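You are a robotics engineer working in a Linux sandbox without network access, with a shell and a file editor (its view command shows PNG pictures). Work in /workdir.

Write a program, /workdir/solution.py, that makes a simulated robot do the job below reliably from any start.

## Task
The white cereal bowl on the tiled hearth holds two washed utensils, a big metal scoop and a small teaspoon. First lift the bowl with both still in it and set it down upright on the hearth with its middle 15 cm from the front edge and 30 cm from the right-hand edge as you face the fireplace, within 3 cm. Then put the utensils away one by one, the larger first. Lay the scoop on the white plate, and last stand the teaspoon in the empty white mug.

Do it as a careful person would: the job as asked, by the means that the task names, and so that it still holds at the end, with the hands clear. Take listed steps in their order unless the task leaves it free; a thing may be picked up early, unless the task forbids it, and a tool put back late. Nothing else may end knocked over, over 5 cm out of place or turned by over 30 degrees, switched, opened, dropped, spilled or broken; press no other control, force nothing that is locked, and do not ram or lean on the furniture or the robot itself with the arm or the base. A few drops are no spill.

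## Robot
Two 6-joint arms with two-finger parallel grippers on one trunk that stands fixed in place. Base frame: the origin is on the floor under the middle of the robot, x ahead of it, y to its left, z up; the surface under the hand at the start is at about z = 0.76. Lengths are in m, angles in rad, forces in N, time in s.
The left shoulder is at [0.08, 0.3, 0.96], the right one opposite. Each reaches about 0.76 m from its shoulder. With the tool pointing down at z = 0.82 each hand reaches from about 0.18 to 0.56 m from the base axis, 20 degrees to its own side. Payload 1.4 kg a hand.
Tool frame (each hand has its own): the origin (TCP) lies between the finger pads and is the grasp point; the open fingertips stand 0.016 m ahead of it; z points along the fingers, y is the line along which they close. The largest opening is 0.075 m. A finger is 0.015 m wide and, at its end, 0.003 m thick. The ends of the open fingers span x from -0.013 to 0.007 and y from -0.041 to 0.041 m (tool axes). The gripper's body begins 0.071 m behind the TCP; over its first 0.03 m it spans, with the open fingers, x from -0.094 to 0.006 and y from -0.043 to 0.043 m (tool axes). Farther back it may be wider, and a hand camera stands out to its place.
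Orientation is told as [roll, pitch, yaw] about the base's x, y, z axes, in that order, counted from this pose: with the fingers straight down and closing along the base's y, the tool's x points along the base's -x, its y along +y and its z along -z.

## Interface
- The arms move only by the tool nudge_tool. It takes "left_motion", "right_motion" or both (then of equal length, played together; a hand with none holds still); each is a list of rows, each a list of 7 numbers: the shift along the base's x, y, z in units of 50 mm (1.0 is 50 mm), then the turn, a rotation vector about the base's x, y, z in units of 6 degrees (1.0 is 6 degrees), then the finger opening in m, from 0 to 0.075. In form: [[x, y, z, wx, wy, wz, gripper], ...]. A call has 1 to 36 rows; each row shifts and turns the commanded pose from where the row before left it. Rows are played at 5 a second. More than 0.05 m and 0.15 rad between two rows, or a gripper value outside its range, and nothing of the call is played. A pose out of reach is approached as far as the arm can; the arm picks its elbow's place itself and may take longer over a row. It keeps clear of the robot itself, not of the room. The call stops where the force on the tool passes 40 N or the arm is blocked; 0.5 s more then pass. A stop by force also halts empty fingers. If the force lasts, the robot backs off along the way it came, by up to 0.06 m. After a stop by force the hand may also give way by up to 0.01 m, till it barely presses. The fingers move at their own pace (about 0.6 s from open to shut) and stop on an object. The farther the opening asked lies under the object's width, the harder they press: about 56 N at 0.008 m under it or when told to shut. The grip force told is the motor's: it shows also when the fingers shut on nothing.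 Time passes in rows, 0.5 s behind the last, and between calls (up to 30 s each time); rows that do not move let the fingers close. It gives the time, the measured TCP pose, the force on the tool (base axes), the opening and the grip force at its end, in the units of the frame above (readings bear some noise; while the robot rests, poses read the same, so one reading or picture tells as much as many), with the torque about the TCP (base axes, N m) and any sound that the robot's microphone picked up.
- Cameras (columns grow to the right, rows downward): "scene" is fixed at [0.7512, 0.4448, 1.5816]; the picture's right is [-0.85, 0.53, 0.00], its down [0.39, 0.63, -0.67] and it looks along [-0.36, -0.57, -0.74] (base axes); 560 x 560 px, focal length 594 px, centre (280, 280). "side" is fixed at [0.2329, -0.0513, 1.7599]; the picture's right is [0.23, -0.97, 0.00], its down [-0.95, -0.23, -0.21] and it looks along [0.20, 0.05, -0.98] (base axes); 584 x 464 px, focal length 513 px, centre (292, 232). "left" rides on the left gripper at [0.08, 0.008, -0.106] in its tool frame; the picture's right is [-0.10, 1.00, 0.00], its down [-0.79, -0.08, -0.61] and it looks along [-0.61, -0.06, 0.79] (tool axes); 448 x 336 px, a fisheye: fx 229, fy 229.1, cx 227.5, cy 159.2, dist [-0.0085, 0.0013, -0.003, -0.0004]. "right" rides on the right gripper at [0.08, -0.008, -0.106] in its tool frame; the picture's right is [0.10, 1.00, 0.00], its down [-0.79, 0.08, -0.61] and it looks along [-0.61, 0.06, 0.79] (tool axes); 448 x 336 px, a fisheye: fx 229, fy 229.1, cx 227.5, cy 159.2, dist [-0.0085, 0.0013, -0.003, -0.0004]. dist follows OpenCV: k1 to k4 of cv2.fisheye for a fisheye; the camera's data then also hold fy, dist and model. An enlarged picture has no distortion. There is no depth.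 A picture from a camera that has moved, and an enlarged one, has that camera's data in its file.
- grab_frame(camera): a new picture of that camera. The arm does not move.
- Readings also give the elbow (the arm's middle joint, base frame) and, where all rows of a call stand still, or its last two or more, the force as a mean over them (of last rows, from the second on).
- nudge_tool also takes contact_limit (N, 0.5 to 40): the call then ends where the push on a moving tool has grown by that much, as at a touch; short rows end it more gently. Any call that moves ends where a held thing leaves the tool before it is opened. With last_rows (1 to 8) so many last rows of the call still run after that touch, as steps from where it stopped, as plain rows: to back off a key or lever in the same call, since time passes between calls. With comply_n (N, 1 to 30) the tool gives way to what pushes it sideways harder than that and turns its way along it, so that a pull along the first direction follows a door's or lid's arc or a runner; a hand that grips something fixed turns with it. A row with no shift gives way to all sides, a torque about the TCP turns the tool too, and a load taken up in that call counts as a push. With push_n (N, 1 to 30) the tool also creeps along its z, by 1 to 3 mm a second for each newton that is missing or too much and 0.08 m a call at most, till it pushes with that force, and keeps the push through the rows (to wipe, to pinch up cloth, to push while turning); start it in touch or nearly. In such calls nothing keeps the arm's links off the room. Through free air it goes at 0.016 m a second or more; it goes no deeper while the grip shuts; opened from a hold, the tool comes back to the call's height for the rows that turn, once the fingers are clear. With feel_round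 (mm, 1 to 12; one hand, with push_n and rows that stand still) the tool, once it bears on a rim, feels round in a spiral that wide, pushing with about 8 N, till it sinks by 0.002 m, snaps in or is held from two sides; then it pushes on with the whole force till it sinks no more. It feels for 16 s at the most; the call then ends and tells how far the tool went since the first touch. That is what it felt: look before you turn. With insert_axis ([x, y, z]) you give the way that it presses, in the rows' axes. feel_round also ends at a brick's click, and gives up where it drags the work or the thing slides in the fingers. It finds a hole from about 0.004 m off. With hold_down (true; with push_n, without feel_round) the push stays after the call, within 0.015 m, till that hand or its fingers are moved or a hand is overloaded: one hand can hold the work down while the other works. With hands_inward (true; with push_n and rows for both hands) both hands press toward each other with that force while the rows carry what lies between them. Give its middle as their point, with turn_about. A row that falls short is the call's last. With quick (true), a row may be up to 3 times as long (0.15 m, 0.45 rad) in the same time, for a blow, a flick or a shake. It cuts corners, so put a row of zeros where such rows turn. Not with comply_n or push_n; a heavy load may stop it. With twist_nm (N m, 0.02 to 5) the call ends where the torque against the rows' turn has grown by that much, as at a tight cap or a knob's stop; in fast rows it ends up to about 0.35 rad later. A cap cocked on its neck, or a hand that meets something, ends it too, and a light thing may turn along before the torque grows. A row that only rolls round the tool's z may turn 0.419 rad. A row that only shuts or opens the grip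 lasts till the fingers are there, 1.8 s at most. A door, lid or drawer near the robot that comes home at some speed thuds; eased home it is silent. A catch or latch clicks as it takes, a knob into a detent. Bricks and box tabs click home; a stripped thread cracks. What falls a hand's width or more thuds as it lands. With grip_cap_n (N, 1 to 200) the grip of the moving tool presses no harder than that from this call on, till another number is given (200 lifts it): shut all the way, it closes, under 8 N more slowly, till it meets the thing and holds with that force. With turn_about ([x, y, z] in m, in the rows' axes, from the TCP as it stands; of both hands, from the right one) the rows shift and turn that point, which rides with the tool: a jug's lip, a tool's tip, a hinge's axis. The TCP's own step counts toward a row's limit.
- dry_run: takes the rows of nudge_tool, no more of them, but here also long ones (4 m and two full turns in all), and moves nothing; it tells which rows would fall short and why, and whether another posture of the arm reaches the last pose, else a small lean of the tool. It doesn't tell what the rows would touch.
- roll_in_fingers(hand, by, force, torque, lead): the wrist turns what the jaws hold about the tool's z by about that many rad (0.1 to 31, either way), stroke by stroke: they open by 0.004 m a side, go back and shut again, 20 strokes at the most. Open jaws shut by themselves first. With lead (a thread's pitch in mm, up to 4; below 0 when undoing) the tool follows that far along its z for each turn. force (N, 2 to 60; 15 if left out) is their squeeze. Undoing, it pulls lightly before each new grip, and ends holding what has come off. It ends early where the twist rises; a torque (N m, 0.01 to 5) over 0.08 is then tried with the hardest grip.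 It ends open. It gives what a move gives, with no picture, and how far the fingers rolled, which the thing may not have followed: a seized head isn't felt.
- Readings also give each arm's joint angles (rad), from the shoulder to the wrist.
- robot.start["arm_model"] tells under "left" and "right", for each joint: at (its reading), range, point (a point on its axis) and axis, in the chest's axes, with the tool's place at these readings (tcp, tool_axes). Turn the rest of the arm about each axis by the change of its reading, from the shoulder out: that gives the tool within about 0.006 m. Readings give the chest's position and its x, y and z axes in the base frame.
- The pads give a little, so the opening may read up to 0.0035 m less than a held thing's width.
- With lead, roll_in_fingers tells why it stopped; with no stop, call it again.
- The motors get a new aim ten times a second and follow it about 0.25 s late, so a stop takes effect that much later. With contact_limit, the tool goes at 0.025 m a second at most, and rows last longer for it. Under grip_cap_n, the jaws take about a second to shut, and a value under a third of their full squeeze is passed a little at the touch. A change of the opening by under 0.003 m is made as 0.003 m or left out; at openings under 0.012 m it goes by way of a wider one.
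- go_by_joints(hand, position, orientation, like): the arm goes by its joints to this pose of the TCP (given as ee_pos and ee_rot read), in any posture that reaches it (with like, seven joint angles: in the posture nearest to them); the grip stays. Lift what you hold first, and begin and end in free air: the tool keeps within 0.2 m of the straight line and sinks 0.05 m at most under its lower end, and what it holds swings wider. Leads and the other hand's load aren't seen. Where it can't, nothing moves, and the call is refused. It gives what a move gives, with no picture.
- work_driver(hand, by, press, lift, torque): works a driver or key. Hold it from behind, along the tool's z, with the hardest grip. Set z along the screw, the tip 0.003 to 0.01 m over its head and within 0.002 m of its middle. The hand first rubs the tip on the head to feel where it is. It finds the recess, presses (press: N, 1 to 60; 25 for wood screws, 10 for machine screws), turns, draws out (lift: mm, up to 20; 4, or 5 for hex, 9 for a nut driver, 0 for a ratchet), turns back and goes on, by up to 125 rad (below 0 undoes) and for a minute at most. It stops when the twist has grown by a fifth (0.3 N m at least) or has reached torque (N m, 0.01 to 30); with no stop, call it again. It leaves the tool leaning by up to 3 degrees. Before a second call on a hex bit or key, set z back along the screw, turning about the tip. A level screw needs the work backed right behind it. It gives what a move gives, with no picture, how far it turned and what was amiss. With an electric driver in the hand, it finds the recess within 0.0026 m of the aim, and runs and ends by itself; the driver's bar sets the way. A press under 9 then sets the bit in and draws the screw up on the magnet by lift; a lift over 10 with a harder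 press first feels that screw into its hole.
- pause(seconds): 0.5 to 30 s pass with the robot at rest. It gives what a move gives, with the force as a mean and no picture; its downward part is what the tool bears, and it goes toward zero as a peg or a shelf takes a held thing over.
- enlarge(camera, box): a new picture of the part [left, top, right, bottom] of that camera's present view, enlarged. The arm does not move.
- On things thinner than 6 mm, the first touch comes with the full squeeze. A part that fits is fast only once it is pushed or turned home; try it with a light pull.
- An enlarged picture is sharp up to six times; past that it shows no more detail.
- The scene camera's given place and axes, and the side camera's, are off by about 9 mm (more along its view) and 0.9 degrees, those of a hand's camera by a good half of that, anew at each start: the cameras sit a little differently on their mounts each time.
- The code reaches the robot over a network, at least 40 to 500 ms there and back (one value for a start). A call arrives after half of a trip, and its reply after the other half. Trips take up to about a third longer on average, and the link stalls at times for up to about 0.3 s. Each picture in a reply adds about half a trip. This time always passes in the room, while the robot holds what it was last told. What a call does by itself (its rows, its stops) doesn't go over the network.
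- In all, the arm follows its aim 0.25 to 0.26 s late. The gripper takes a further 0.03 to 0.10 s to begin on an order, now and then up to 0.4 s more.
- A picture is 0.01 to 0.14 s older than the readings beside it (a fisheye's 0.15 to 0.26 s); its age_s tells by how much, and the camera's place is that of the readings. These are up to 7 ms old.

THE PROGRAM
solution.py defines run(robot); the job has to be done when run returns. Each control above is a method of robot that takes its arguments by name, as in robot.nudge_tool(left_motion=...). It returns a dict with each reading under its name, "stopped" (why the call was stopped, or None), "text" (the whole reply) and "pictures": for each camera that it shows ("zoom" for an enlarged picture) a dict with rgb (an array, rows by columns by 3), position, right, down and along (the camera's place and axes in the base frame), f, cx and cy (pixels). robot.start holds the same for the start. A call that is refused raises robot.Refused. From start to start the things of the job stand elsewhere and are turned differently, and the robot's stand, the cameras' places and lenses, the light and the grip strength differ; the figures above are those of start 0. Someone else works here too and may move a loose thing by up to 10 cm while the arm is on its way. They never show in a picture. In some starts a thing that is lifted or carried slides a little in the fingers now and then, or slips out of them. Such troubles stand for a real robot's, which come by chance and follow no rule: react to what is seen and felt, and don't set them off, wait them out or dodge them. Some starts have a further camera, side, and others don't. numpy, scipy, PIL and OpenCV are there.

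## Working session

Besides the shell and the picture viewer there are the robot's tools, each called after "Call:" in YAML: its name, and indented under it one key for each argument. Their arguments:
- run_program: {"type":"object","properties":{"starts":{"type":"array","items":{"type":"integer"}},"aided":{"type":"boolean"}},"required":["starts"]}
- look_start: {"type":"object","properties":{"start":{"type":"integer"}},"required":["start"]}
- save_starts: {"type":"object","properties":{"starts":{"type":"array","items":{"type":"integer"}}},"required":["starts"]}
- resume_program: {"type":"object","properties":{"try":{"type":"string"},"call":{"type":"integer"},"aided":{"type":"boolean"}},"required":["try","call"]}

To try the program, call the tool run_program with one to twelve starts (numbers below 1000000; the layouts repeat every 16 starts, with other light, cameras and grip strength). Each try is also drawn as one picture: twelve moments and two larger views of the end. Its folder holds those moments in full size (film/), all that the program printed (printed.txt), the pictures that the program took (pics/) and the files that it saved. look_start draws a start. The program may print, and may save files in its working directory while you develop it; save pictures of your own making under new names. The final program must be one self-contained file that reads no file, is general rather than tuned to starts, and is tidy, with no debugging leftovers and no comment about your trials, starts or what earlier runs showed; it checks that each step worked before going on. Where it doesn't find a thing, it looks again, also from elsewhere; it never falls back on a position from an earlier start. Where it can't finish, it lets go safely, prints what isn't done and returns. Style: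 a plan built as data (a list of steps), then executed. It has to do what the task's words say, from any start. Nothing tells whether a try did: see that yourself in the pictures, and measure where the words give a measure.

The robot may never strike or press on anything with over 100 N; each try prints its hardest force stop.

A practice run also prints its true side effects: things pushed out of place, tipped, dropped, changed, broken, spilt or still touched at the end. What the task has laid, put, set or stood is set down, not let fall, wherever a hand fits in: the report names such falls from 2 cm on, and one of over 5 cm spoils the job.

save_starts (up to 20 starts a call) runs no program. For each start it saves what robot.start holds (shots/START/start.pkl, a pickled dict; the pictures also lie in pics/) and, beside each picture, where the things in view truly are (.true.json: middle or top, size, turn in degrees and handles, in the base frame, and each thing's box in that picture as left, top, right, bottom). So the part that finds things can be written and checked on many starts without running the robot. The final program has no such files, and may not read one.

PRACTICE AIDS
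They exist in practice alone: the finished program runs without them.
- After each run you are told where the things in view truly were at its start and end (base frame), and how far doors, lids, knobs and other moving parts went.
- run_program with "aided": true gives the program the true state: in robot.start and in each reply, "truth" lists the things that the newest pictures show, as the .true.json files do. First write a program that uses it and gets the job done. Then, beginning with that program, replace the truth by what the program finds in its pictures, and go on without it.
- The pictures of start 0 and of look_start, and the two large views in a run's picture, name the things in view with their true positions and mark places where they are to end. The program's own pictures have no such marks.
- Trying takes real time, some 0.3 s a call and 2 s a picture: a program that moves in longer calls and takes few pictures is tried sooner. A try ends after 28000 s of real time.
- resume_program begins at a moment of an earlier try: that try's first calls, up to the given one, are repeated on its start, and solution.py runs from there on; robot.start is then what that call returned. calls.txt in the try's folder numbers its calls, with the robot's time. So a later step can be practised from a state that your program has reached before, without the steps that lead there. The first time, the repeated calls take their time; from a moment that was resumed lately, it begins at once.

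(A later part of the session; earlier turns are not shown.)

```bash
cd /workdir && ls && cat build.py && cat src/a_geom.py src/b_tiles.py
```

```text
build.py
core.py
dev.py
exp1.py
exp2.py
hand_loc.pkl
mont.py
pics
runs
scoopfit.pkl
shapeviews.pkl
shots
solution.py
src
start0
t_balls.py
t_feas.py
t_fing.py
t_fing2.py
t_grid.py
t_hand.py
t_kin.py
t_model.py
t_shape.py
t_shape2.py
v
import glob,sys
def source(extra=None):
    s=''.join(open(f).read() for f in sorted(glob.glob('/workdir/src/*.py')))
    if extra: s+='\n'+open(extra).read()
    return s
if __name__=='__main__':
    open('/workdir/core.py','w').write(source())
    open('/workdir/solution.py','w').write(source(sys.argv[1] if len(sys.argv)>1 else None))
import copy

import cv2
import numpy as np
from scipy import ndimage
from scipy.optimize import least_squares
from scipy.spatial.transform import Rotation

# ----------------------------------------------------------------------------- geometry

UP = np.array([0.0, 0.0, 1.0])
DEG = np.pi / 180


def unit(v):
    v = np.asarray(v, float)
    return v / (np.linalg.norm(v, axis=-1, keepdims=True) + 1e-12)


def heading(angle):
    """Level unit vectors for the given angles."""
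    angle = np.asarray(angle, float)
    return np.stack([np.cos(angle), np.sin(angle), 0 * angle], -1)


def turn(vector):
    """Rotation matrices of rotation vectors."""
    vector = np.asarray(vector, float)
    return Rotation.from_rotvec(vector.reshape(-1, 3)).as_matrix().reshape(vector.shape + (3,))


def turn_vector(matrix):
    return Rotation.from_matrix(matrix.reshape(-1, 3, 3)).as_rotvec().reshape(matrix.shape[:-1])


def pose(rotation, place):
    """4 x 4 transforms from rotations and places."""
    rotation, place = np.asarray(rotation, float), np.asarray(place, float)
    out = np.zeros(np.broadcast_shapes(rotation.shape[:-2], place.shape[:-1]) + (4, 4))
    out[..., :3, :3], out[..., :3, 3], out[..., 3, 3] = rotation, place, 1
    return out


def inverse(t):
    back = np.swapaxes(t[..., :3, :3], -1, -2)
    return pose(back, -np.einsum("...ij,...j->...i", back, t[..., :3, 3]))


def carry(t, points):
    """Points (n x 3) under one transform or a stack of them."""
    return points @ np.swapaxes(t[..., :3, :3], -1, -2) + t[..., None, :3, 3]


def shifted(t, shift):
    return pose(t[..., :3, :3], t[..., :3, 3] + shift)


def nudged(t, step):
    """t shifted by step[:3] and turned about its own origin by step[3:], in the room's axes."""
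    return pose(turn(step[..., 3:]) @ t[..., :3, :3], t[..., :3, 3] + step[..., :3])


def step_between(a, b):
    """The step for which nudged(a, step) is b."""
    swing = b[..., :3, :3] @ np.swapaxes(a[..., :3, :3], -1, -2)
    return np.concatenate([b[..., :3, 3] - a[..., :3, 3], turn_vector(swing)], -1)


def combinations(*choices):
    """All ways to pick one value from each list, one to a row."""
    return np.stack([g.ravel() for g in np.meshgrid(*choices, indexing="ij")], -1).astype(float)


def wrapped(value, period=2 * np.pi):
    return (value + period / 2) % period - period / 2


def peak_offsets(profiles, step):
    """Place (from the middle) and height of the highest peak in each row."""
    rows = np.arange(len(profiles))
    best = profiles[:, 1:-1].argmax(1) + 1
    before, top, after = (profiles[rows, best + k] for k in (-1, 0, 1))
    fine = np.clip(0.5 * (before - after) / np.minimum(before - 2 * top + after, -1e-9), -0.5, 0.5)
    return (best + fine - (profiles.shape[1] - 1) / 2) * step, top


def lookup(image, pixels):
    """Bilinear samples of an image at pixels (... x 2)."""
    flat = pixels.reshape(-1, 2).astype(np.float32)
    count = len(flat)
    flat = np.pad(flat, ((0, -count % 1024 if count else 1024), (0, 0))).reshape(-1, 1024, 2)
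    values = cv2.remap(image, flat, None, cv2.INTER_LINEAR, borderMode=cv2.BORDER_REPLICATE)
    values = values.reshape((-1,) + image.shape[2:])[:count]
    return values.reshape(pixels.shape[:-1] + image.shape[2:])


# ----------------------------------------------------------------------------- pictures

class View:
    """A picture with its lens and its camera's pose (x right, y down, z along the view)."""

    def __init__(self, picture):
        self.rgb = np.asarray(picture["rgb"], np.float32)
        axes = np.array([picture["right"], picture["down"], picture["along"]], float).T
        self.told = pose(Rotation.from_matrix(axes).as_matrix(), picture["position"])
        self.pose = self.told
        self.focal = np.array([picture["f"], picture.get("fy", picture["f"])], float)
        self.centre = np.array([picture["cx"], picture["cy"]], float) - 0.5
        self.fisheye = picture.get("dist") if picture.get("model") == "fisheye" else None
        self.size = np.array(self.rgb.shape[1::-1])
        self.log = np.log(cv2.GaussianBlur(self.rgb, (0, 0), 0.6) + 10)
        self.red = np.ascontiguousarray(self.log[..., 0] - self.log[..., 1])
        self.hidden = np.zeros(self.red.shape, np.float32)
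        self._slopes = {}

    @property
    def place(self):
        return self.pose[:3, 3]

    def pixels(self, points, at=None):
        """Where points of the room show in the picture."""
        at = self.pose if at is None else at
        local = (points - at[:3, 3]) @ at[:3, :3]
        if self.fisheye is None:
            return self.centre + self.focal * local[..., :2] / np.maximum(local[..., 2:], 1e-4)
        aside = np.linalg.norm(local[..., :2], axis=-1, keepdims=True) + 1e-12
        angle = np.minimum(np.arctan2(aside, local[..., 2:]), 1.4)
        bent = angle * np.polyval(np.r_[self.fisheye[::-1], 1], angle ** 2)
        return self.centre + self.focal * bent * local[..., :2] / aside

    def rays(self, pixels):
        """Directions in the room in which pixels look."""
        flat = (pixels - self.centre) / self.focal
        if self.fisheye is not None:
            bent = np.linalg.norm(flat, axis=-1, keepdims=True) + 1e-12
            angle = bent
            for _ in range(4):
                angle = bent / np.polyval(np.r_[self.fisheye[::-1], 1], angle ** 2)
            flat = flat / bent * np.tan(np.minimum(angle, 1.5))
        return unit(np.concatenate([flat, np.ones_like(flat[..., :1])], -1)) @ self.pose[:3, :3].T

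    def inside(self, pixels, margin=2):
        ok = np.all((pixels >= margin) & (pixels <= self.size - 1 - margin), -1)
        if self.fisheye is not None:
            ok &= np.linalg.norm((pixels - self.centre) / self.focal, axis=-1) < 0.98
        return ok

    def shows(self, points):
        return self.inside(self.pixels(points))

    def sample(self, image, points):
        return lookup(image, self.pixels(points))

    def free(self, pixels):
        """Whether pixels lie in the picture and off the robot."""
        return self.inside(pixels) & (lookup(self.hidden, pixels) < 0.5)

    def detail(self, point):
        """Pixels per metre at a point."""
        return self.focal[0] / np.linalg.norm(point - self.place)

    def slopes(self, blur):
        """Gradients of brightness and redness, scaled so that a step reads as its height."""
        blur = round(2 * np.log2(max(blur, 0.7))) / 2
        if blur not in self._slopes:
            both = cv2.GaussianBlur(np.dstack([self.log[..., 1], self.red]), (0, 0), 2 ** blur)
            gain = np.hypot(2 ** blur, 1.0) * 2.5 / 8
            self._slopes[blur] = np.dstack([cv2.Sobel(both, -1, 1 - k, k, scale=gain) for k in (0, 1)])
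        return self._slopes[blur]

    def steps(self, pixels, normals, blur):
        """Steps of brightness and redness along normals, and across them."""
        slopes = lookup(self.slopes(blur), pixels)
        x, y = normals[..., :1], normals[..., 1:]
        return slopes[..., :2] * x + slopes[..., 2:] * y, slopes[..., 2:] * x - slopes[..., :2] * y

    def outline(self, points, tangents):
        """Pixels of points on curves, and the curves' normals in the picture."""
        pixels = self.pixels(points)
        way = unit(self.pixels(points + 1e-3 * tangents) - pixels)
        return pixels, way[..., ::-1] * [1, -1]


def climb(score, start, spread, rounds=6, crowd=120, seed=0):
    """Maximise score (a function of a stack of vectors) by sampling ever closer round the best ones."""
    rng = np.random.default_rng(seed)
    best, shape = np.array(start, float), np.diag(np.square(spread))
    middle, top = best, -np.inf
    for _ in range(rounds):
        tries = np.r_[[best, middle], middle + rng.normal(size=(crowd, len(best))) @ np.linalg.cholesky(shape).T]
        values = score(tries)
        elite = tries[np.argsort(-values)[:crowd // 8]]
        best, top = elite[0], values.max()
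        shape = 0.8 * (elite - middle).T @ (elite - middle) / len(elite) + 0.12 * shape
        middle = elite.mean(0)
    return best, top


def onto_level(origin, directions, height):
    """Where rays meet a level plane."""
    reach = (height - origin[..., 2:]) / np.minimum(directions[..., 2:], -1e-3)
    return origin + directions * reach


def level_grid(middle, half, cell, height):
    """A square raster of points on a level plane; rows go along x, columns along y."""
    steps = np.arange(-half, half + cell / 2, cell)
    x, y = np.meshgrid(middle[0] + steps, middle[1] + steps, indexing="ij")
    return np.stack([x, y, np.full_like(x, height)], -1)


# ----------------------------------------------------------------------------- the tiled hearth

TILE = 0.1235
GROUT = 0.007


def grout_evidence(view, frame, half, cell=0.002):
    """How much each place of a raster on the hearth looks like a joint that runs along y, or along x."""
    points = carry(frame, level_grid((0, 0), half, cell, 0))
    pixels = view.pixels(points)
    seen = view.inside(pixels)
    pale = -lookup(view.red, pixels)
    maps = []
    for axis in (0, 1):
        smooth = ndimage.gaussian_filter(pale, np.roll([0.0015, 0.005], axis) / cell)
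        gap = int(round(1.2 * GROUT / cell))
        ridge = smooth - np.maximum(np.roll(smooth, gap, axis), np.roll(smooth, -gap, axis))
        maps.append((np.clip(ridge - 0.03, 0, 0.12) / 0.12 * seen).astype(np.float32))
    return maps


def guess_tiles(view, middle):
    """A frame on a crossing of the joints near middle, with its axes along them, as the view places it."""
    half, cell = 0.4, 0.002
    weight = np.maximum(*grout_evidence(view, pose(np.eye(3), middle), half, cell))
    places = np.argwhere(weight > 0.3) * cell - half
    angles = np.arange(0, 180) * DEG
    waves = np.exp(2j * np.pi / TILE * (places @ heading(angles)[:, :2].T)).sum(0)
    best = np.argmax(np.abs(waves[:90]) + np.abs(waves[90:]))
    phases = np.angle(waves[[best, best + 90]]) * TILE / (2 * np.pi)
    axes = turn(angles[best] * UP)
    return pose(axes, middle + axes[:, :2] @ phases)


def joint_samples(view, tiles, reach):
    """Points on the joints that the view shows sharply enough, with the directions across them."""
    foot = carry(inverse(tiles), view.place[None])[0]
    lines = np.arange(-int(reach / TILE) - 1, int(reach / TILE) + 2)
    along = (lines[:, None] + np.linspace(0.14, 0.86, 6)).ravel()
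    a, b = (g.ravel() for g in np.meshgrid(lines, along))
    cells = np.r_[np.c_[a, b], np.c_[b, a]] + np.round(foot[:2] / TILE)
    points = carry(tiles, np.c_[cells * TILE, np.zeros(len(cells))])
    across = np.repeat(tiles[:3, :2].T, len(a), 0)
    width = np.linalg.norm(view.pixels(points + GROUT * across) - view.pixels(points), axis=1)
    keep = view.shows(points) & (width > 1.0) & (np.linalg.norm(points - view.place, axis=1) < reach)
    return points[keep], across[keep]


def fit_to_tiles(view, tiles, start, spread, ranges=(0.024, 0.012, 0.006, 0.004)):
    """Camera pose that lays the joints on the picture, near start.

    Returns the pose, the number of joint pieces that agree and the pose's information matrix.
    """
    view.pose = start
    reach = 0.5 + 1.3 * (start[2, 3] - tiles[2, 3])
    prior = np.diag(np.repeat(spread, 3) ** -2.0)
    count, information = 0, prior
    for span in ranges:
        points, across = joint_samples(view, tiles, reach)
        if len(points) < 12:
            return view.pose, 0, prior
        cell, gap = 0.001, int(round(1.2 * GROUT / 0.001))
        offsets = np.arange(-int(span / cell) - gap, int(span / cell) + gap + 1) * cell
        lengthwise = np.cross(UP, across)[:, None, None] * np.linspace(-0.008, 0.008, 5)[:, None]
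        patch = points[:, None, None] + across[:, None, None] * offsets[:, None, None] + lengthwise
        pale = ndimage.gaussian_filter1d(-view.sample(view.red, patch).mean(2), 2.0, axis=1)
        before, after = pale[:, :-2 * gap], pale[:, 2 * gap:]
        shift, _ = peak_offsets(pale[:, gap:-gap] - (before + after) / 2, cell)
        ridge = pale[:, gap:-gap] - np.maximum(before, after)
        strength = ridge[np.arange(len(points)), np.rint(shift / cell + ridge.shape[1] // 2).astype(int)]
        found = strength > 0.06
        if found.sum() < 12:
            return view.pose, 0, prior
        points, across = points[found], across[found]
        rays = unit(points + across * shift[found, None] - view.place) @ view.pose[:3, :3]
        per_metre = np.linalg.norm(view.pixels(points + 1e-3 * across) - view.pixels(points), axis=1) * 1e3
        noise = np.hypot(0.0004, 0.4 / per_metre)

        def misses(at):
            hits = onto_level(at[:3, 3], rays @ at[:3, :3].T, tiles[2, 3])
            return np.sum((hits - points) * across, 1)

        for scale in span * np.array([0.5, 0.3, 0.2, 0.15]):
            miss = misses(view.pose)
            slopes = np.array([misses(nudged(view.pose, 1e-5 * e)) - miss for e in np.eye(6)]).T / 1e-5
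            weight = 1 / (1 + (miss / np.maximum(scale, 1.5 * noise)) ** 2) ** 2 / noise ** 2
            information = slopes.T @ (slopes * weight[:, None]) + prior
            pull = slopes.T @ (weight * miss) + prior @ step_between(start, view.pose)
            view.pose = nudged(view.pose, -np.linalg.solve(information, pull))
        count = int(np.sum(np.abs(misses(view.pose)) < 2 * noise))
    return view.pose, count, information


def search_tiles(view, tiles, start, pivot, span):
    """Poses within span of turning about pivot that roughly lay the joints on the picture, best first."""
    view.pose = start
    half, cell = 0.5, 0.002
    foot = np.round(carry(inverse(tiles), view.place[None])[0] / TILE) * [TILE, TILE, 0]
    frame = tiles @ pose(np.eye(3), foot)
    rng = np.random.default_rng(0)
    steps = np.arange(-span, span + 1e-6, 1.2 * DEG)
    swings = np.stack(np.meshgrid(steps, steps, steps, indexing="ij"), -1).reshape(-1, 3)
    rotations = turn(swings)
    poses = pose(rotations, pivot - rotations @ pivot) @ start
    local = inverse(frame) @ poses
    score = np.zeros(len(poses))
    for axis, evidence in enumerate(grout_evidence(view, frame, half, cell)):
        places = np.argwhere(evidence > 0.5) * cell - half
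        points = carry(frame, np.c_[places, np.zeros(len(places))])
        weight = np.linalg.norm(points - view.place, axis=1) ** -2.0
        if len(points) < 50:
            continue
        rays = (points[rng.choice(len(points), 250, p=weight / weight.sum())] - view.place) @ start[:3, :3]
        hits = onto_level(local[:, None, :3, 3], rays @ np.swapaxes(local[:, :3, :3], 1, 2), 0)
        score += np.exp(-0.5 * (wrapped(hits[..., axis], TILE) / 0.006) ** 2).mean(1)
    cube = score.reshape((len(steps),) * 3)
    peaks = np.flatnonzero((cube == ndimage.maximum_filter(cube, 3)).ravel())
    return poses[peaks[np.argsort(-score[peaks])][:3]]
```

```bash
cd /workdir && cat src/c_shapes.py src/d_kin.py src/e_body.py && cat dev.py mont.py
```

```text
# ----------------------------------------------------------------------------- shapes of the things

def resampled(corners, spacing):
    """Evenly spaced points on a polyline."""
    corners = np.asarray(corners, float)
    run = np.r_[0, np.cumsum(np.linalg.norm(np.diff(corners, axis=0), axis=1))]
    stops = np.linspace(0, run[-1], max(2, int(run[-1] / spacing) + 1))
    return np.stack([np.interp(stops, run, column) for column in corners.T], -1)


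def revolved(profile):
    """Points on the surface that a profile (radius, height) sweeps about z."""
    rings = [r * heading(np.linspace(0, 2 * np.pi, int(r * 3000) + 2)) + h * UP
             for r, h in resampled(profile, 0.002)]
    return np.concatenate(rings)


class Shape:
    """A surface in its own frame, with a table of distances to it and a coarse cover of balls."""

    CELL, RANGE = 0.002, 0.05

    def __init__(self, surface, thickness, spacing):
        self.surface = surface
        self.low = surface.min(0) - self.RANGE
        empty = np.ones(((surface.max(0) + self.RANGE - self.low) / self.CELL).astype(int) + 2, bool)
        empty[tuple(np.rint((surface - self.low) / self.CELL).astype(int).T)] = False
        self.table = (ndimage.distance_transform_edt(empty) * self.CELL - thickness / 2).astype(np.float32)
        _, picks = np.unique(np.floor(surface / spacing), axis=0, return_index=True)
        self.balls = np.c_[surface[picks], np.full(len(picks), thickness / 2)]

    def distance(self, at, points):
        cells = np.rint(((points - at[:3, 3]) @ at[:3, :3] - self.low) / self.CELL).astype(int)
        cells = np.clip(cells, 0, np.array(self.table.shape) - 1)
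        return self.table[cells[..., 0], cells[..., 1], cells[..., 2]]


# Crockery: the origin is under the middle, the profile runs through the middle of the wall.
BOWL_PROFILE = [(0, 0.007), (0.033, 0.007), (0.045, 0.015), (0.056, 0.026), (0.064, 0.04), (0.07, 0.054),
                (0.073, 0.066)]
PLATE_PROFILE = [(0, 0.007), (0.064, 0.007), (0.08, 0.012), (0.098, 0.018)]
MUG_PROFILE = [(0, 0.006), (0.037, 0.006), (0.0375, 0.093)]
MUG_HANDLE = [(0.038, 0, 0.078), (0.058, 0, 0.082), (0.071, 0, 0.068), (0.071, 0, 0.046), (0.056, 0, 0.028),
              (0.038, 0, 0.024)]

# Scoop: the origin is where the handle meets the back plate, x runs along the handle, z to the open side.
SCOOP_SECTIONS = np.array(  # x, half width, height of the edge, height of the keel
    [(0, 0.0353, 0.012, -0.018), (-0.03, 0.0372, 0.015, -0.016), (-0.06, 0.0375, 0.0163, -0.0145),
     (-0.08, 0.0372, 0.0155, -0.013), (-0.1, 0.0353, 0.012, -0.012), (-0.113, 0.032, 0.007, -0.010),
     (-0.123, 0.0245, 0.002, -0.008), (-0.13, 0.013, -0.003, -0.007), (-0.133, 0, -0.006, -0.006)])
SCOOP_HANDLE = np.array([(0, 0.008), (0.018, 0.007), (0.04, 0.008), (0.06, 0.0095), (0.074, 0.0097),
                         (0.082, 0.0075), (0.087, 0)])  # x, radius

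# Teaspoon: the origin is its middle, x runs toward the hollow's tip, z to the hollow's open side.
SPOON_SECTIONS = np.array(  # x, half width, height
    [(-0.07, 0.001, 0.003), (-0.066, 0.0045, 0.003), (-0.055, 0.0052, 0.002), (-0.03, 0.0038, 0.004),
     (0, 0.0022, 0.006), (0.016, 0.0022, 0.005), (0.024, 0.005, 0.001), (0.032, 0.012, 0), (0.044, 0.0145, 0),
     (0.057, 0.012, 0.001), (0.066, 0.0065, 0.002), (0.07, 0, 0.002)])


def scoop_surface():
    arc = np.linspace(0, np.pi, 60)
    parts = [revolved(SCOOP_HANDLE[:, ::-1])[:, [2, 0, 1]]]
    for x, width, edge, keel in resampled(SCOOP_SECTIONS, 0.002):
        parts.append(np.c_[0 * arc + x, width * np.cos(arc), edge + (keel - edge) * np.sin(arc) ** 0.8])
    back = parts[1]
    return np.concatenate(parts + [back[0] * UP + (back - back[0] * UP) * k for k in np.linspace(0, 1, 16)])


def spoon_surface():
    across = np.linspace(-1, 1, 15)
    return np.concatenate([np.c_[0 * across + x, width * across,
                                 height - max(0, width - 0.005) * 0.7 * (1 - across ** 2)]
                           for x, width, height in resampled(SPOON_SECTIONS, 0.002)])


SHAPES = {
    "bowl": Shape(np.r_[revolved(BOWL_PROFILE), revolved([(0.032, 0.002), (0.032, 0.007)])], 0.004, 0.022),
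    "plate": Shape(revolved(PLATE_PROFILE), 0.004, 0.03),
    "mug": Shape(np.concatenate([revolved(MUG_PROFILE)] + [resampled(MUG_HANDLE, 0.002) + (0, y, 0)
                                                           for y in (-0.005, 0, 0.005)]), 0.005, 0.02),
    "scoop": Shape(scoop_surface(), 0.002, 0.014),
    "spoon": Shape(spoon_surface(), 0.002, 0.008),
}


# ----------------------------------------------------------------------------- arm kinematics

FINGERS_DOWN = np.diag([-1.0, 1.0, -1.0])
MOVING = [0, 1, 3, 4, 5, 6]


class Linkage:
    """Kinematics of one arm: a turntable, three pitch joints, a wrist swing and a roll."""

    def __init__(self, model, chest):
        self.at = np.array(model["at"])[MOVING]
        self.low, self.high = np.array(model["range"])[MOVING].T
        self.points = np.array(model["point"])[MOVING] + chest
        self.axes = unit(np.array(model["axis"])[MOVING])
        rotation = Rotation.from_matrix(np.array(model["tool_axes"]).T).as_matrix()
        self.home = pose(rotation, np.array(model["tcp"]) + chest)
        base, shoulder, elbow, forearm_end, swing, roll = self.points
        wrist = roll + self.axes[5] * ((swing - roll) @ self.axes[5])
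        self.base = np.r_[base[:2], shoulder[2]]
        self.offset = np.linalg.norm(shoulder - self.base)
        self.lengths = np.linalg.norm(np.diff([shoulder, elbow, forearm_end, wrist], axis=0), axis=1)
        self.wrist_in_tool = carry(inverse(self.home), wrist[None])[0]
        self.zero, _ = self._angles(self.home)
        moved = [self._angles(self.tool(self.at + 0.01 * e))[0] - self.zero for e in np.eye(6)]
        self.signs = np.sign(np.diag(moved))

    def _angles(self, tool):
        """Joint angles up to sign and zero, and how far the arm is from being stretched."""
        wrist = tool[..., :3, :3] @ self.wrist_in_tool + tool[..., :3, 3] - self.base
        azimuth = np.arctan2(wrist[..., 1], wrist[..., 0])
        out = heading(azimuth)
        side = np.cross(UP, out)
        along = tool[..., :3, 2]
        hand = np.arctan2(np.sum(along * out, -1), -along[..., 2])
        upper, fore, last = self.lengths
        r = np.sum(wrist * out, -1) - self.offset - last * np.sin(hand)
        h = wrist[..., 2] + last * np.cos(hand)
        span = np.hypot(r, h)
        bend = np.arccos(np.clip((span ** 2 - upper ** 2 - fore ** 2) / (2 * upper * fore), -1, 1))
        lift = np.arctan2(h, r) + np.arctan2(fore * np.sin(bend), upper + fore * np.cos(bend))
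        swing = np.arcsin(np.clip(np.sum(along * side, -1), -1, 1))
        hinge = unit(np.cross(side, along))
        roll = np.arctan2(np.sum(hinge * tool[..., :3, 1], -1), np.sum(hinge * tool[..., :3, 0], -1))
        return np.stack([azimuth, lift, bend, hand - lift + bend, swing, roll], -1), upper + fore - span

    def joints(self, tool):
        """Joint angles for tool poses, and their least distance from a limit (below 0: out of reach)."""
        angles, slack = self._angles(tool)
        joints = self.at + self.signs * wrapped(angles - self.zero)
        margin = np.minimum(joints - self.low, self.high - joints).min(-1)
        return joints, np.minimum(margin, 15 * slack)

    def frames(self, joints):
        """How each link has moved from its place in the model."""
        moved, result = np.eye(4), []
        for k in range(6):
            rotation = turn((joints[..., k, None] - self.at[k]) * self.axes[k])
            moved = moved @ pose(rotation, self.points[k] - rotation @ self.points[k])
            result.append(moved)
        return result

    def tool(self, joints):
        return self.frames(joints)[-1] @ self.home

    def hinges(self, joints):
        """Points and axes of the six joints."""
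        frames = np.stack(self.frames(joints), -3)
        axes = np.einsum("...kij,kj->...ki", frames[..., :3, :3], self.axes)
        return np.einsum("...kij,kj->...ki", frames[..., :3, :3], self.points) + frames[..., :3, 3], axes


def read_pose(reply, side):
    rotation = Rotation.from_euler("xyz", reply[side + "_ee_rot"]).as_matrix() @ FINGERS_DOWN
    return pose(rotation, reply[side + "_ee_pos"])


def tool_pose(place, azimuth, lean, roll=0.0):
    """A tool that leans forward from straight down, toward azimuth, and is rolled about its own axis."""
    azimuth, lean, roll = (np.asarray(a, float)[..., None] for a in (azimuth, lean, roll))
    return pose(turn(azimuth * UP) @ turn(lean * [0, -1, 0]) @ FINGERS_DOWN @ turn(roll * UP), place)


# Balls (x, y, z, radius) that cover the hand, in the tool frame; a finger's y counts from its pad.
FINGER_BALLS = np.array(
    [(0, 0.002, 0.011, 0.0045), (-0.002, 0.003, 0.001, 0.006), (-0.002, 0.006, -0.013, 0.007),
     (-0.015, 0.006, -0.015, 0.007), (-0.003, 0.010, -0.030, 0.010), (-0.022, 0.010, -0.030, 0.009),
     (-0.004, 0.014, -0.046, 0.011), (-0.024, 0.014, -0.045, 0.011), (-0.042, 0.014, -0.044, 0.011)]
    + [(x, 0.016, z, 0.012) for x in (-0.005, -0.025, -0.045, -0.064, -0.083) for z in (-0.062, -0.082)])
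PALM_BALLS = np.array(
    [(x, y, -0.086, 0.016) for x in (-0.009, -0.033, -0.056, -0.079) for y in (-0.028, 0, 0.028)]
    + [(-0.044, 0, -0.122, 0.033), (-0.044, 0, -0.166, 0.04), (-0.088, 0, -0.112, 0.021),
       (0.09, 0, -0.119, 0.026), (0.055, 0, -0.122, 0.014), (0.03, 0, -0.124, 0.012),
       (0.005, 0, -0.126, 0.012)])


def hand_balls(opening):
    finger = FINGER_BALLS + [0, opening / 2, 0, 0]
    return np.r_[finger, finger * [1, -1, 1, 1], PALM_BALLS]


# A finger's outline as its hand's camera sees it: up the outer side, over the tip, down the pad.
FINGER_OUTLINE = [(0.005, 0.016, -0.030), (0.005, 0.013, -0.023), (0.005, 0.0102, -0.017),
                  (0.005, 0.0077, -0.0105), (0.005, 0.0057, 0.002), (0.005, 0.0035, 0.0135),
                  (0.005, 0.0025, 0.0156), (0.005, 0.0005, 0.0156), (-0.0045, 0, 0.0152), (-0.011, 0, 0.009),
                  (-0.018, 0, 0.002), (-0.0215, 0, -0.0035)]


def finger_shift(views, mount, opening):
    """Where the fingers really are in the tool frame, from pictures taken with the hand wide open."""
    line = resampled(FINGER_OUTLINE, 0.0012) + [0, opening / 2, 0]
    lines = [line, line * [1, -1, 1]]
    points = np.concatenate(lines)
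    tangents = np.concatenate([unit(np.gradient(part, axis=0)) for part in lines])
    lens = copy.copy(views[0])
    lens.pose = mount

    def score(steps, blur):
        moves = nudged(np.eye(4), steps)
        pixels, normals = lens.outline(carry(moves, points), tangents)
        found = [np.linalg.norm(view.steps(pixels, normals, blur)[0] * [1, 1.5], axis=-1) for view in views]
        return np.mean([np.tanh(f / 0.5).mean(-1) for f in found], 0) - np.sum(steps[:, 3:] ** 2, 1) * 20

    shifts = combinations(*[np.arange(-0.02, 0.021, 0.002)] * 3, 0, 0, 0)
    step = shifts[score(shifts, 2).argmax()]
    for blur, spread in ((1.4, 0.0015), (0.7, 0.0005)):
        step, _ = climb(lambda steps: score(steps, blur), step, [spread] * 3 + [0.004] * 3)
    return nudged(np.eye(4), step)

import pickle, json, glob, numpy as np, cv2, os
def shot(s): return pickle.load(open(f'/workdir/shots/{s}/start.pkl','rb'))
def truth(s):
    T={}
    for f in glob.glob(f'/workdir/shots/{s}/pics/000_*.true.json'):
        for t in json.load(open(f))['things']: T[t['name']]=t
    return T
def hearth_true(T):
    t=T['hearth front strip']; a=np.radians(t['yaw']+90)
    u=np.array([np.cos(a),np.sin(a)]); v=np.array([-u[1],u[0]])
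    o=np.array(t['top'][:2])-0.145*u-0.95*v
    return o,a
def loadpic(path):
    path=path[:-4] if path.endswith('.png') else path
    d=json.load(open(path+'.json'))
    for k in ('position','right','down','along','dist'):
        if k in d: d[k]=np.array(d[k])
    d['rgb']=cv2.imread(path+'.png')[...,::-1].copy()
    return d
def proj(p,X):
    c=(X-p['position'])@np.array([p['right'],p['down'],p['along']]).T
    if 'dist' in p:
        r=np.hypot(c[...,0],c[...,1])+1e-12; th=np.arctan2(r,c[...,2]); k=p['dist']
        td=th*(1+k[0]*th**2+k[1]*th**4+k[2]*th**6+k[3]*th**8)
        return np.stack([p['cx']+p['f']*td*c[...,0]/r,p['cy']+p['fy']*td*c[...,1]/r],-1)
    z=np.maximum(c[...,2],1e-3)
    return np.stack([p['cx']+p['f']*c[...,0]/z,p['cy']+p['f']*c[...,1]/z],-1)

def true_tiles(s):
    import core as C
    o,a=hearth_true(truth(s)); H=C.pose(C.turn(a*C.UP),[o[0],o[1],0.76]); return H@C.pose(np.eye(3),[0.1125,0.1055,0])
def loc_fixed(pic,G):
    import core as C
    v=C.View(pic); g=C.guess_tiles(v,np.array([0.55,0,0.76]))
    P,n,I=C.fit_to_tiles(v,g,v.told,(0.02,0.03))
    rel=C.inverse(G)@g; a=np.round(np.arctan2(rel[1,0],rel[0,0])/(np.pi/2))*np.pi/2
    T=G@C.pose(C.turn(a*C.UP),np.round(rel[:3,3]/C.TILE)*C.TILE)
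    v.pose=T@C.inverse(g)@P; return v
def loc_hand(pic,G):
    import core as C
    v=C.View(pic); piv=v.place+0.13*v.told[:3,2]
    c=[C.fit_to_tiles(v,G,p,(0.015,0.05)) for p in C.search_tiles(v,G,v.told,piv,8.4*C.DEG)]
    P,n,I=max(c,key=lambda x:x[1]*(np.linalg.norm(x[0][:3,3]-v.told[:3,3])<0.05)); v.pose=P; v.n=n; return v
def zoom_of(z,v):
    import core as C
    w=C.View(z); w.pose=v.pose@C.inverse(v.told)@w.told; return w
def upright(v,X,half,size=600):
    """virtual upright camera aimed at X"""
    import core as C
    z=C.unit(X-v.place); x=C.unit(np.cross(z,C.UP)); y=np.cross(z,x)
    f=size/2*np.linalg.norm(X-v.place)/half
    pic=dict(rgb=np.zeros((size,size,3)),right=x,down=y,along=z,position=v.place,f=f,cx=size/2,cy=size/2)
    w=C.View(pic); g=np.stack(np.meshgrid(np.arange(size),np.arange(size)),-1).astype(float)
    px=v.pixels(w.place+w.rays(g)); pic['rgb']=C.lookup(v.rgb,px)*v.inside(px,0)[...,None]
    return C.View(pic)
def bgr(v,g=0.7): return np.clip(255*(v.rgb[...,::-1]/255.)**g,0,255).astype(np.uint8).copy()
def dots(im,v,X,col=(0,255,0),r=1):
    for p in v.pixels(np.asarray(X).reshape(-1,3)):
        if np.all(np.abs(p)<5000): cv2.circle(im,(int(round(p[0]*8)),int(round(p[1]*8))),int(r*8),col,-1,cv2.LINE_AA,3)
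def ticks(im,step=50):
    for x in range(0,im.shape[1],step):
        for y in range(0,im.shape[0],step):
            cv2.drawMarker(im,(x,y),(255,255,0),0,5,1)
            if x==0: cv2.putText(im,str(y),(3,y+4),0,0.35,(255,255,0),1)
            if y==0: cv2.putText(im,str(x),(x-8,12),0,0.35,(255,255,0),1)
import sys, cv2, numpy as np
def mont(files, out, cols=3, h=None):
    ims=[cv2.imread(f) if isinstance(f,str) else f for f in files]
    if h: ims=[cv2.resize(i,(int(i.shape[1]*h/i.shape[0]),h),interpolation=cv2.INTER_AREA if h<i.shape[0] else cv2.INTER_CUBIC) for i in ims]
    H=max(i.shape[0] for i in ims); W=max(i.shape[1] for i in ims)
    rows=(len(ims)+cols-1)//cols
    M=np.zeros((rows*H,min(cols,len(ims))*W,3),np.uint8)
    for k,i in enumerate(ims):
        M[k//cols*H:k//cols*H+i.shape[0],k%cols*W:k%cols*W+i.shape[1]]=i
        if isinstance(files[k],str): cv2.putText(M,files[k].split('/')[-1][:-4],(k%cols*W+3,k//cols*H+14),0,0.45,(0,255,255),1)
    cv2.imwrite(out,M)
if __name__=='__main__':
    mont(sys.argv[4:], sys.argv[1], int(sys.argv[2]), int(sys.argv[3]) or None)
```

```bash
cd /workdir && cat t_feas.py t_model.py exp2.py; cat shots/0/*.true.json | head -c 3500; ls shots/0 shots/0/pics
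```

```text
from dev import *; from core import *
import time,sys
np.set_printoptions(precision=2,suppress=True,linewidth=170)
TS,_=pickle.load(open('scoopfit.pkl','rb'))
SC=inverse(pose(np.eye(3),[0.604,-0.02,0.76]))@TS
SP=pose(turn(-np.pi/2*UP),[0,-0.001,0.064])
def grid(*a): return [g.ravel() for g in np.meshgrid(*a,indexing='ij')]
def bowl_grasps():
    phi,psi,flip=grid(np.arange(0,360,10)*DEG,np.arange(-70,71,10)*DEG,[1,-1]); s=17*DEG
    n=heading(phi)*np.cos(s)-UP*np.sin(s); z0=-heading(phi)*np.sin(s)-UP*np.cos(s)
    z=np.einsum('nij,nj->ni',turn(n*psi[:,None]),z0); y=n*flip[:,None]
    return pose(np.stack([np.cross(y,z),y,z],-1),heading(phi)*0.0735+UP*0.068+z0*0.011),np.c_[phi/DEG,psi/DEG,flip]
def rod_grasps(xs,betas,gammas):
    x,b,g,flip=grid(xs,np.array(betas)*DEG,np.array(gammas)*DEG,[1,-1])
    R=turn(g[:,None]*[1,0,0])@turn(b[:,None]*[0,1,0]); z=-R[:,:,2]; y=R[:,:,1]*flip[:,None]
    return pose(np.stack([np.cross(y,z),y,z],-1),x[:,None]*[1,0,0]-z*0.003),np.c_[x*1000,b/DEG,g/DEG,flip]
def clear(T,w,things,cyl,skip=0):
    B=hand_balls(w); X=carry(T,B[:,:3]); d=X[...,2]-0.76
    for n,P in things: d=np.minimum(d,SHAPES[n].distance(P,X))
    for c,r,top in cyl: d=np.minimum(d,np.hypot(np.maximum(np.linalg.norm(X[...,:2]-c,axis=-1)-r,0),np.maximum(X[...,2]-top,0)))
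    return (d-B[:,3]+np.where(B[:,2]>-0.02,0.006,0)).min(-1)
GB,IB=bowl_grasps(); GS,IS=rod_grasps([0.05,0.06],range(-60,71,10),range(-60,61,15)); GT,IT=rod_grasps([-0.045,-0.037],range(-70,61,10),range(-45,46,15))
M=0.1
for s in range(16):
    d=shot(s); T=truth(s); o,a=hearth_true(T); goal=np.r_[o+0.15*heading(a)[:2]+0.3*heading(a+np.pi/2)[:2],0.76]
    L={k:Linkage(d['arm_model'][k],np.array(d['chest position'])) for k in('left','right')}
    B0=pose(turn(a*UP),np.r_[T['cereal bowl']['centre'][:2],0.76])
    my=T['mug']['yaw']*DEG; mug=pose(turn(my*UP),np.r_[T['mug']['centre'][:2],0.76]-0.0185*heading(my)); plate=pose(np.eye(3),np.r_[T['side plate']['centre'][:2],0.76])
    H=pose(turn(a*UP),np.r_[o,0]); hc=lambda u,v:carry(H,np.array([[u,v,0]]))[0,:2]
    cyl=[(hc(0.36,0.25),0.04,0.852),(B0[:2,3]-0.02*heading(a)[:2]-0.14*heading(a+np.pi/2)[:2],0.021,0.848),(hc(0.465,1.087),0.12,0.889),(hc(0.611,0.832),0.032,0.89)]
    env=[('mug',mug),('plate',plate)]
    inb=lambda B:[('bowl',B),('scoop',B@SC),('spoon',B@SP)]
    ok=lambda k,P,up=0.0:(L[k].joints(P)[1]>M)&(L[k].joints(shifted(P,[0,0,up]))[1]>M*0.5)
    yaws=np.arange(-180,180,15); print('== start',s)
    BG=pose(turn((a+yaws*DEG)[:,None]*UP),goal)
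    line=lambda name,v:print(f'  {name:8}',' '.join('  .' if x>998 else f'{int(x):3d}' for x in v))
    if s==0: line('yaw',yaws//15)
    for k in L:
        P=B0@GB; f=ok(k,P,0.11); f[f]=clear(P[f],0.03,env+inb(B0),cyl)>0.006
        out=[]
        for B in BG:
            P=B@GB[f]; g=ok(k,P,0.11); g[g]=clear(P[g],0.03,env,cyl)>0.006
            out.append(np.abs(IB[f][g][:,1]).min() if g.any() else 999)
        if min(out)<999: line('bowl '+k[0],out)
    for k in L:
        rest=turn(np.array([0,-6*DEG,0])); y,off=grid(np.arange(0,360,15)*DEG,[0.025,0.04])
        PL=pose(turn(y[:,None]*UP)@rest,plate[:3,3]+heading(y)*off[:,None]+[0,0,0.028])
        P=PL[:,None]@GS; g=ok(k,P,0.06); g[g]=clear(P[g],0.03,env,cyl)>0.003; canplace=g.any(0)
        out=[]
        for B in BG:
            P=B@SC@GS[canplace]; g=ok(k,P,0.07); g[g]=clear(P[g],0.04,env+inb(B),cyl)>0.006
            I=IS[canplace][g]; out.append(np.hypot(I[:,1]*0.5,I[:,2]).min() if g.any() else 999)
        if min(out)<999: line('scoop '+k[0],out)
    for k in L:
        y,tl,ta=grid(np.arange(0,360,15)*DEG,[0,15*DEG],np.arange(0,360,90)*DEG)
        R=turn(heading(ta)*tl[:,None])@turn(y[:,None]*UP)@turn(np.array([0,np.pi/2,0])); PL=pose(R,mug[:3,3]+[0,0,0.045]-R[:,:,0]*0.033)
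        P=PL[:,None]@GT; g=ok(k,P,0.1); g[g]=clear(P[g],0.02,env,cyl)>0.006; canplace=g.any(0)
        out=[]
        for B in BG:
            P=B@SP@GT[canplace]; g=ok(k,P,0.07); g[g]=clear(P[g],0.025,env+inb(B)[:1],cyl)>0.006
            I=IT[canplace][g]; out.append(np.abs(I[:,2]).min() if g.any() else 999)
        if min(out)<999: line('spoon '+k[0],out)
from dev import *
from core import *
np.set_printoptions(precision=1,suppress=True,linewidth=170)
D=pickle.load(open('hand_loc.pkl','rb'))
def basis(L,q,tcp,R,kind):
    pts,ax=L.hinges(q)
    J=np.c_[np.cross(ax,tcp-pts),ax].T  # 6x6
    cols=[];sig=[]
    cols.append(J); sig+= [0.02]*6
    B=np.zeros((6,6)); B[:3,:3]=np.eye(3); B[3:,3:]=np.eye(3); B[:3,3:]=np.cross(np.eye(3),tcp-L.base).T
    cols.append(B); sig+=[0.006]*3+[0.005]*3
    M=np.zeros((6,6)); M[:3,:3]=R; M[3:,3:]=R
    cols.append(M); sig+=[0.008]*3+[0.01]*3
    if kind>=1:
        masses=[(1,(pts[1]+pts[2])/2,1.4),(2,(pts[2]+pts[3])/2,1.0),(3,pts[4],0.45),(4,pts[5],0.4),(5,tcp-R@[0.044,0,0.09],0.6)]
        tau=np.array([sum(np.cross(c-pts[j],[0,0,-9.8*m])@ax[j] for k,c,m in masses if k>=j) for j in range(6)])
        cols.append(J*tau); sig+=[0.003,0.003,0.003,0.01,0.01,0.01]
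    if kind>=2:
        cols.append(J*np.tanh(tau/0.1)); sig+=[0.005]*6
    if kind>=3:
        cols.append(J*(q-L.at)); sig+=[0.005]*6
    return np.hstack(cols),np.array(sig)
for kind in range(4):
  allr=[]
  for (s,side),obs in D.items():
    d=shot(s); L=Linkage(d['arm_model'][side],np.array(d['chest position']))
    A=[];y=[]
    for r,told,P,n,I,T in obs:
        R=read_pose(r,side); true=P@inverse(told)@R
        a,sig=basis(L,np.array(r[side+'_joint angles'])[MOVING],R[:3,3],R[:3,:3],kind)
        A.append(a); y.append(step_between(R,true))
    A=np.array(A);y=np.array(y); w=np.array([1/0.001]*3+[1/0.004]*3)
    def fit(idx):
        M=(A[idx]*w[:,None]).reshape(-1,A.shape[2]); return np.linalg.solve(M.T@M+np.diag(sig**-2.),M.T@(y[idx]*w).ravel())
    res=np.array([y[i]-A[i]@fit([j for j in range(len(A)) if j!=i]) for i in range(len(A))])
    allr.append(res)
    p=fit(list(range(len(A))))
    if kind==1: print(s,side,'dq',p[:6]/DEG,'base',p[6:9]*1000,p[9:12]/DEG,'tool',p[12:15]*1000,p[15:18]/DEG,'k',p[18:]*1000, 'mean',y.mean(0)[:3]*1000)
  allr=np.vstack(allr); print(kind,'LOO rms',np.sqrt((allr**2).mean(0))*1000,'max',np.abs(allr).max(0)*1000)
import pickle
def run(robot):
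    s=robot.start; log=[]
    T0={t['name']:t for t in s['truth']}
    def mover(side):
        L=Linkage(s['arm_model'][side],np.array(s['chest position']))
        st={'cmd':read_pose(s,side)}
        def go(T,grip=0.075):
            cmd=st['cmd']
            q0,_=L.joints(cmd); q1,m=L.joints(T)
            if m<0: print('unreach',m)
            n=min(36,int(max(4,np.abs(q1-q0).max()/0.07,np.linalg.norm(T[:3,3]-cmd[:3,3])/0.025,np.linalg.norm(step_between(cmd,T)[3:])/0.08)))
            f=np.linspace(0,1,n+1)[1:]
            P=L.tool(q0+(q1-q0)*f[:,None]); P[:,2,3]=np.maximum(P[:,2,3],min(cmd[2,3],T[2,3])); P[-1]=T
            rows=[]
            for p in P:
                e=step_between(cmd,p); rows.append([*(e[:3]/0.05),*(e[3:]/(6*DEG)),grip]); cmd=p
            st['cmd']=cmd
            r=robot.nudge_tool(**{side+'_motion':[[float(x) for x in w] for w in rows]})
            if r['stopped']: print('stopped',r['stopped'])
            return r
        return go,st
    def zoom(cam,X,half,p=None):
        v=View(p or s['pictures'][cam]); px=v.pixels(np.array(X,float)); h=half*v.focal[0]/np.linalg.norm(np.array(X)-v.place)
        b=[max(0,px[0]-h),max(0,px[1]-h),min(v.size[0],px[0]+h),min(v.size[1],px[1]+h)]
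        return robot.enlarge(camera=cam,box=[int(x) for x in b])['pictures']['zoom']
    goL,stL=mover('left'); goR,stR=mover('right')
    pl=np.array(T0['side plate']['centre']); b=np.array(T0['cereal bowl']['centre'])
    for g in (0.075,0.04,0.0):
        r=goL(tool_pose([pl[0]-0.05,pl[1],0.83],0,0),g)
        z=robot.enlarge(camera='left',box=[134,100,324,290])['pictures']['zoom']; log.append(('fing',r,z))
    goL(tool_pose([pl[0]-0.05,pl[1],0.95],0,0))
    for az,lean,roll in [(0,1.4,0),(0,1.4,1.57),(-0.9,1.2,-1.57)]:
        T=tool_pose([0.55,0.15,0.98],az,lean,roll)
        r=goL(T)
        for cam in ('scene','side'):
            log.append(('grip',r,zoom(cam,T[:3,3]-0.08*T[:3,2],0.17)))
    for side,go,poses in [('left',goL,[([b[0]-0.02,b[1]+0.2,0.9],-1.2,0.6,0),([b[0]+0.07,b[1]+0.13,0.92],-1.0,0.7,0.6),([b[0]-0.05,b[1]+0.03,0.95],-0.5,0.1,0),([0.35,0.35,1.0],0,0.2,0)]),
                          ('right',goR,[([0.4,-0.3,0.97],0,0,0),([b[0]-0.14,b[1]-0.1,0.9],0.6,0.6,0),([b[0]+0.03,b[1]-0.17,0.93],1.2,0.6,0),([b[0]+0.02,b[1]-0.05,0.96],0.5,0.4,0),([b[0]-0.17,b[1]-0.02,0.88],0.3,0.9,0)])]:
        for k,p in enumerate(poses):
            L=Linkage(s['arm_model'][side],np.array(s['chest position'])); p=list(p)
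            while L.joints(tool_pose(*p))[1]<0.05 and p[2]<1.6: p[2]+=0.05
            if p[2]>=1.6: print('skip',side,k); continue
            r=go(tool_pose(*p))
            if (side,k) in (('left',3),('right',0)): continue
            g=robot.grab_frame(camera=side)['pictures'][side]
            log.append(('obj',side,r,g,zoom(side,b+[0.01,0,0.03],0.13,g)))
    pickle.dump(log,open('log.pkl','wb'))
shots/0:
pics
start.pkl

shots/0/pics:
000_left.json
000_left.png
000_left.true.json
000_right.json
000_right.png
000_right.true.json
000_scene.json
000_scene.png
000_scene.true.json
000_side.json
000_side.png
000_side.true.jsoncat: 'shots/0/*.true.json': No such file or directory
```

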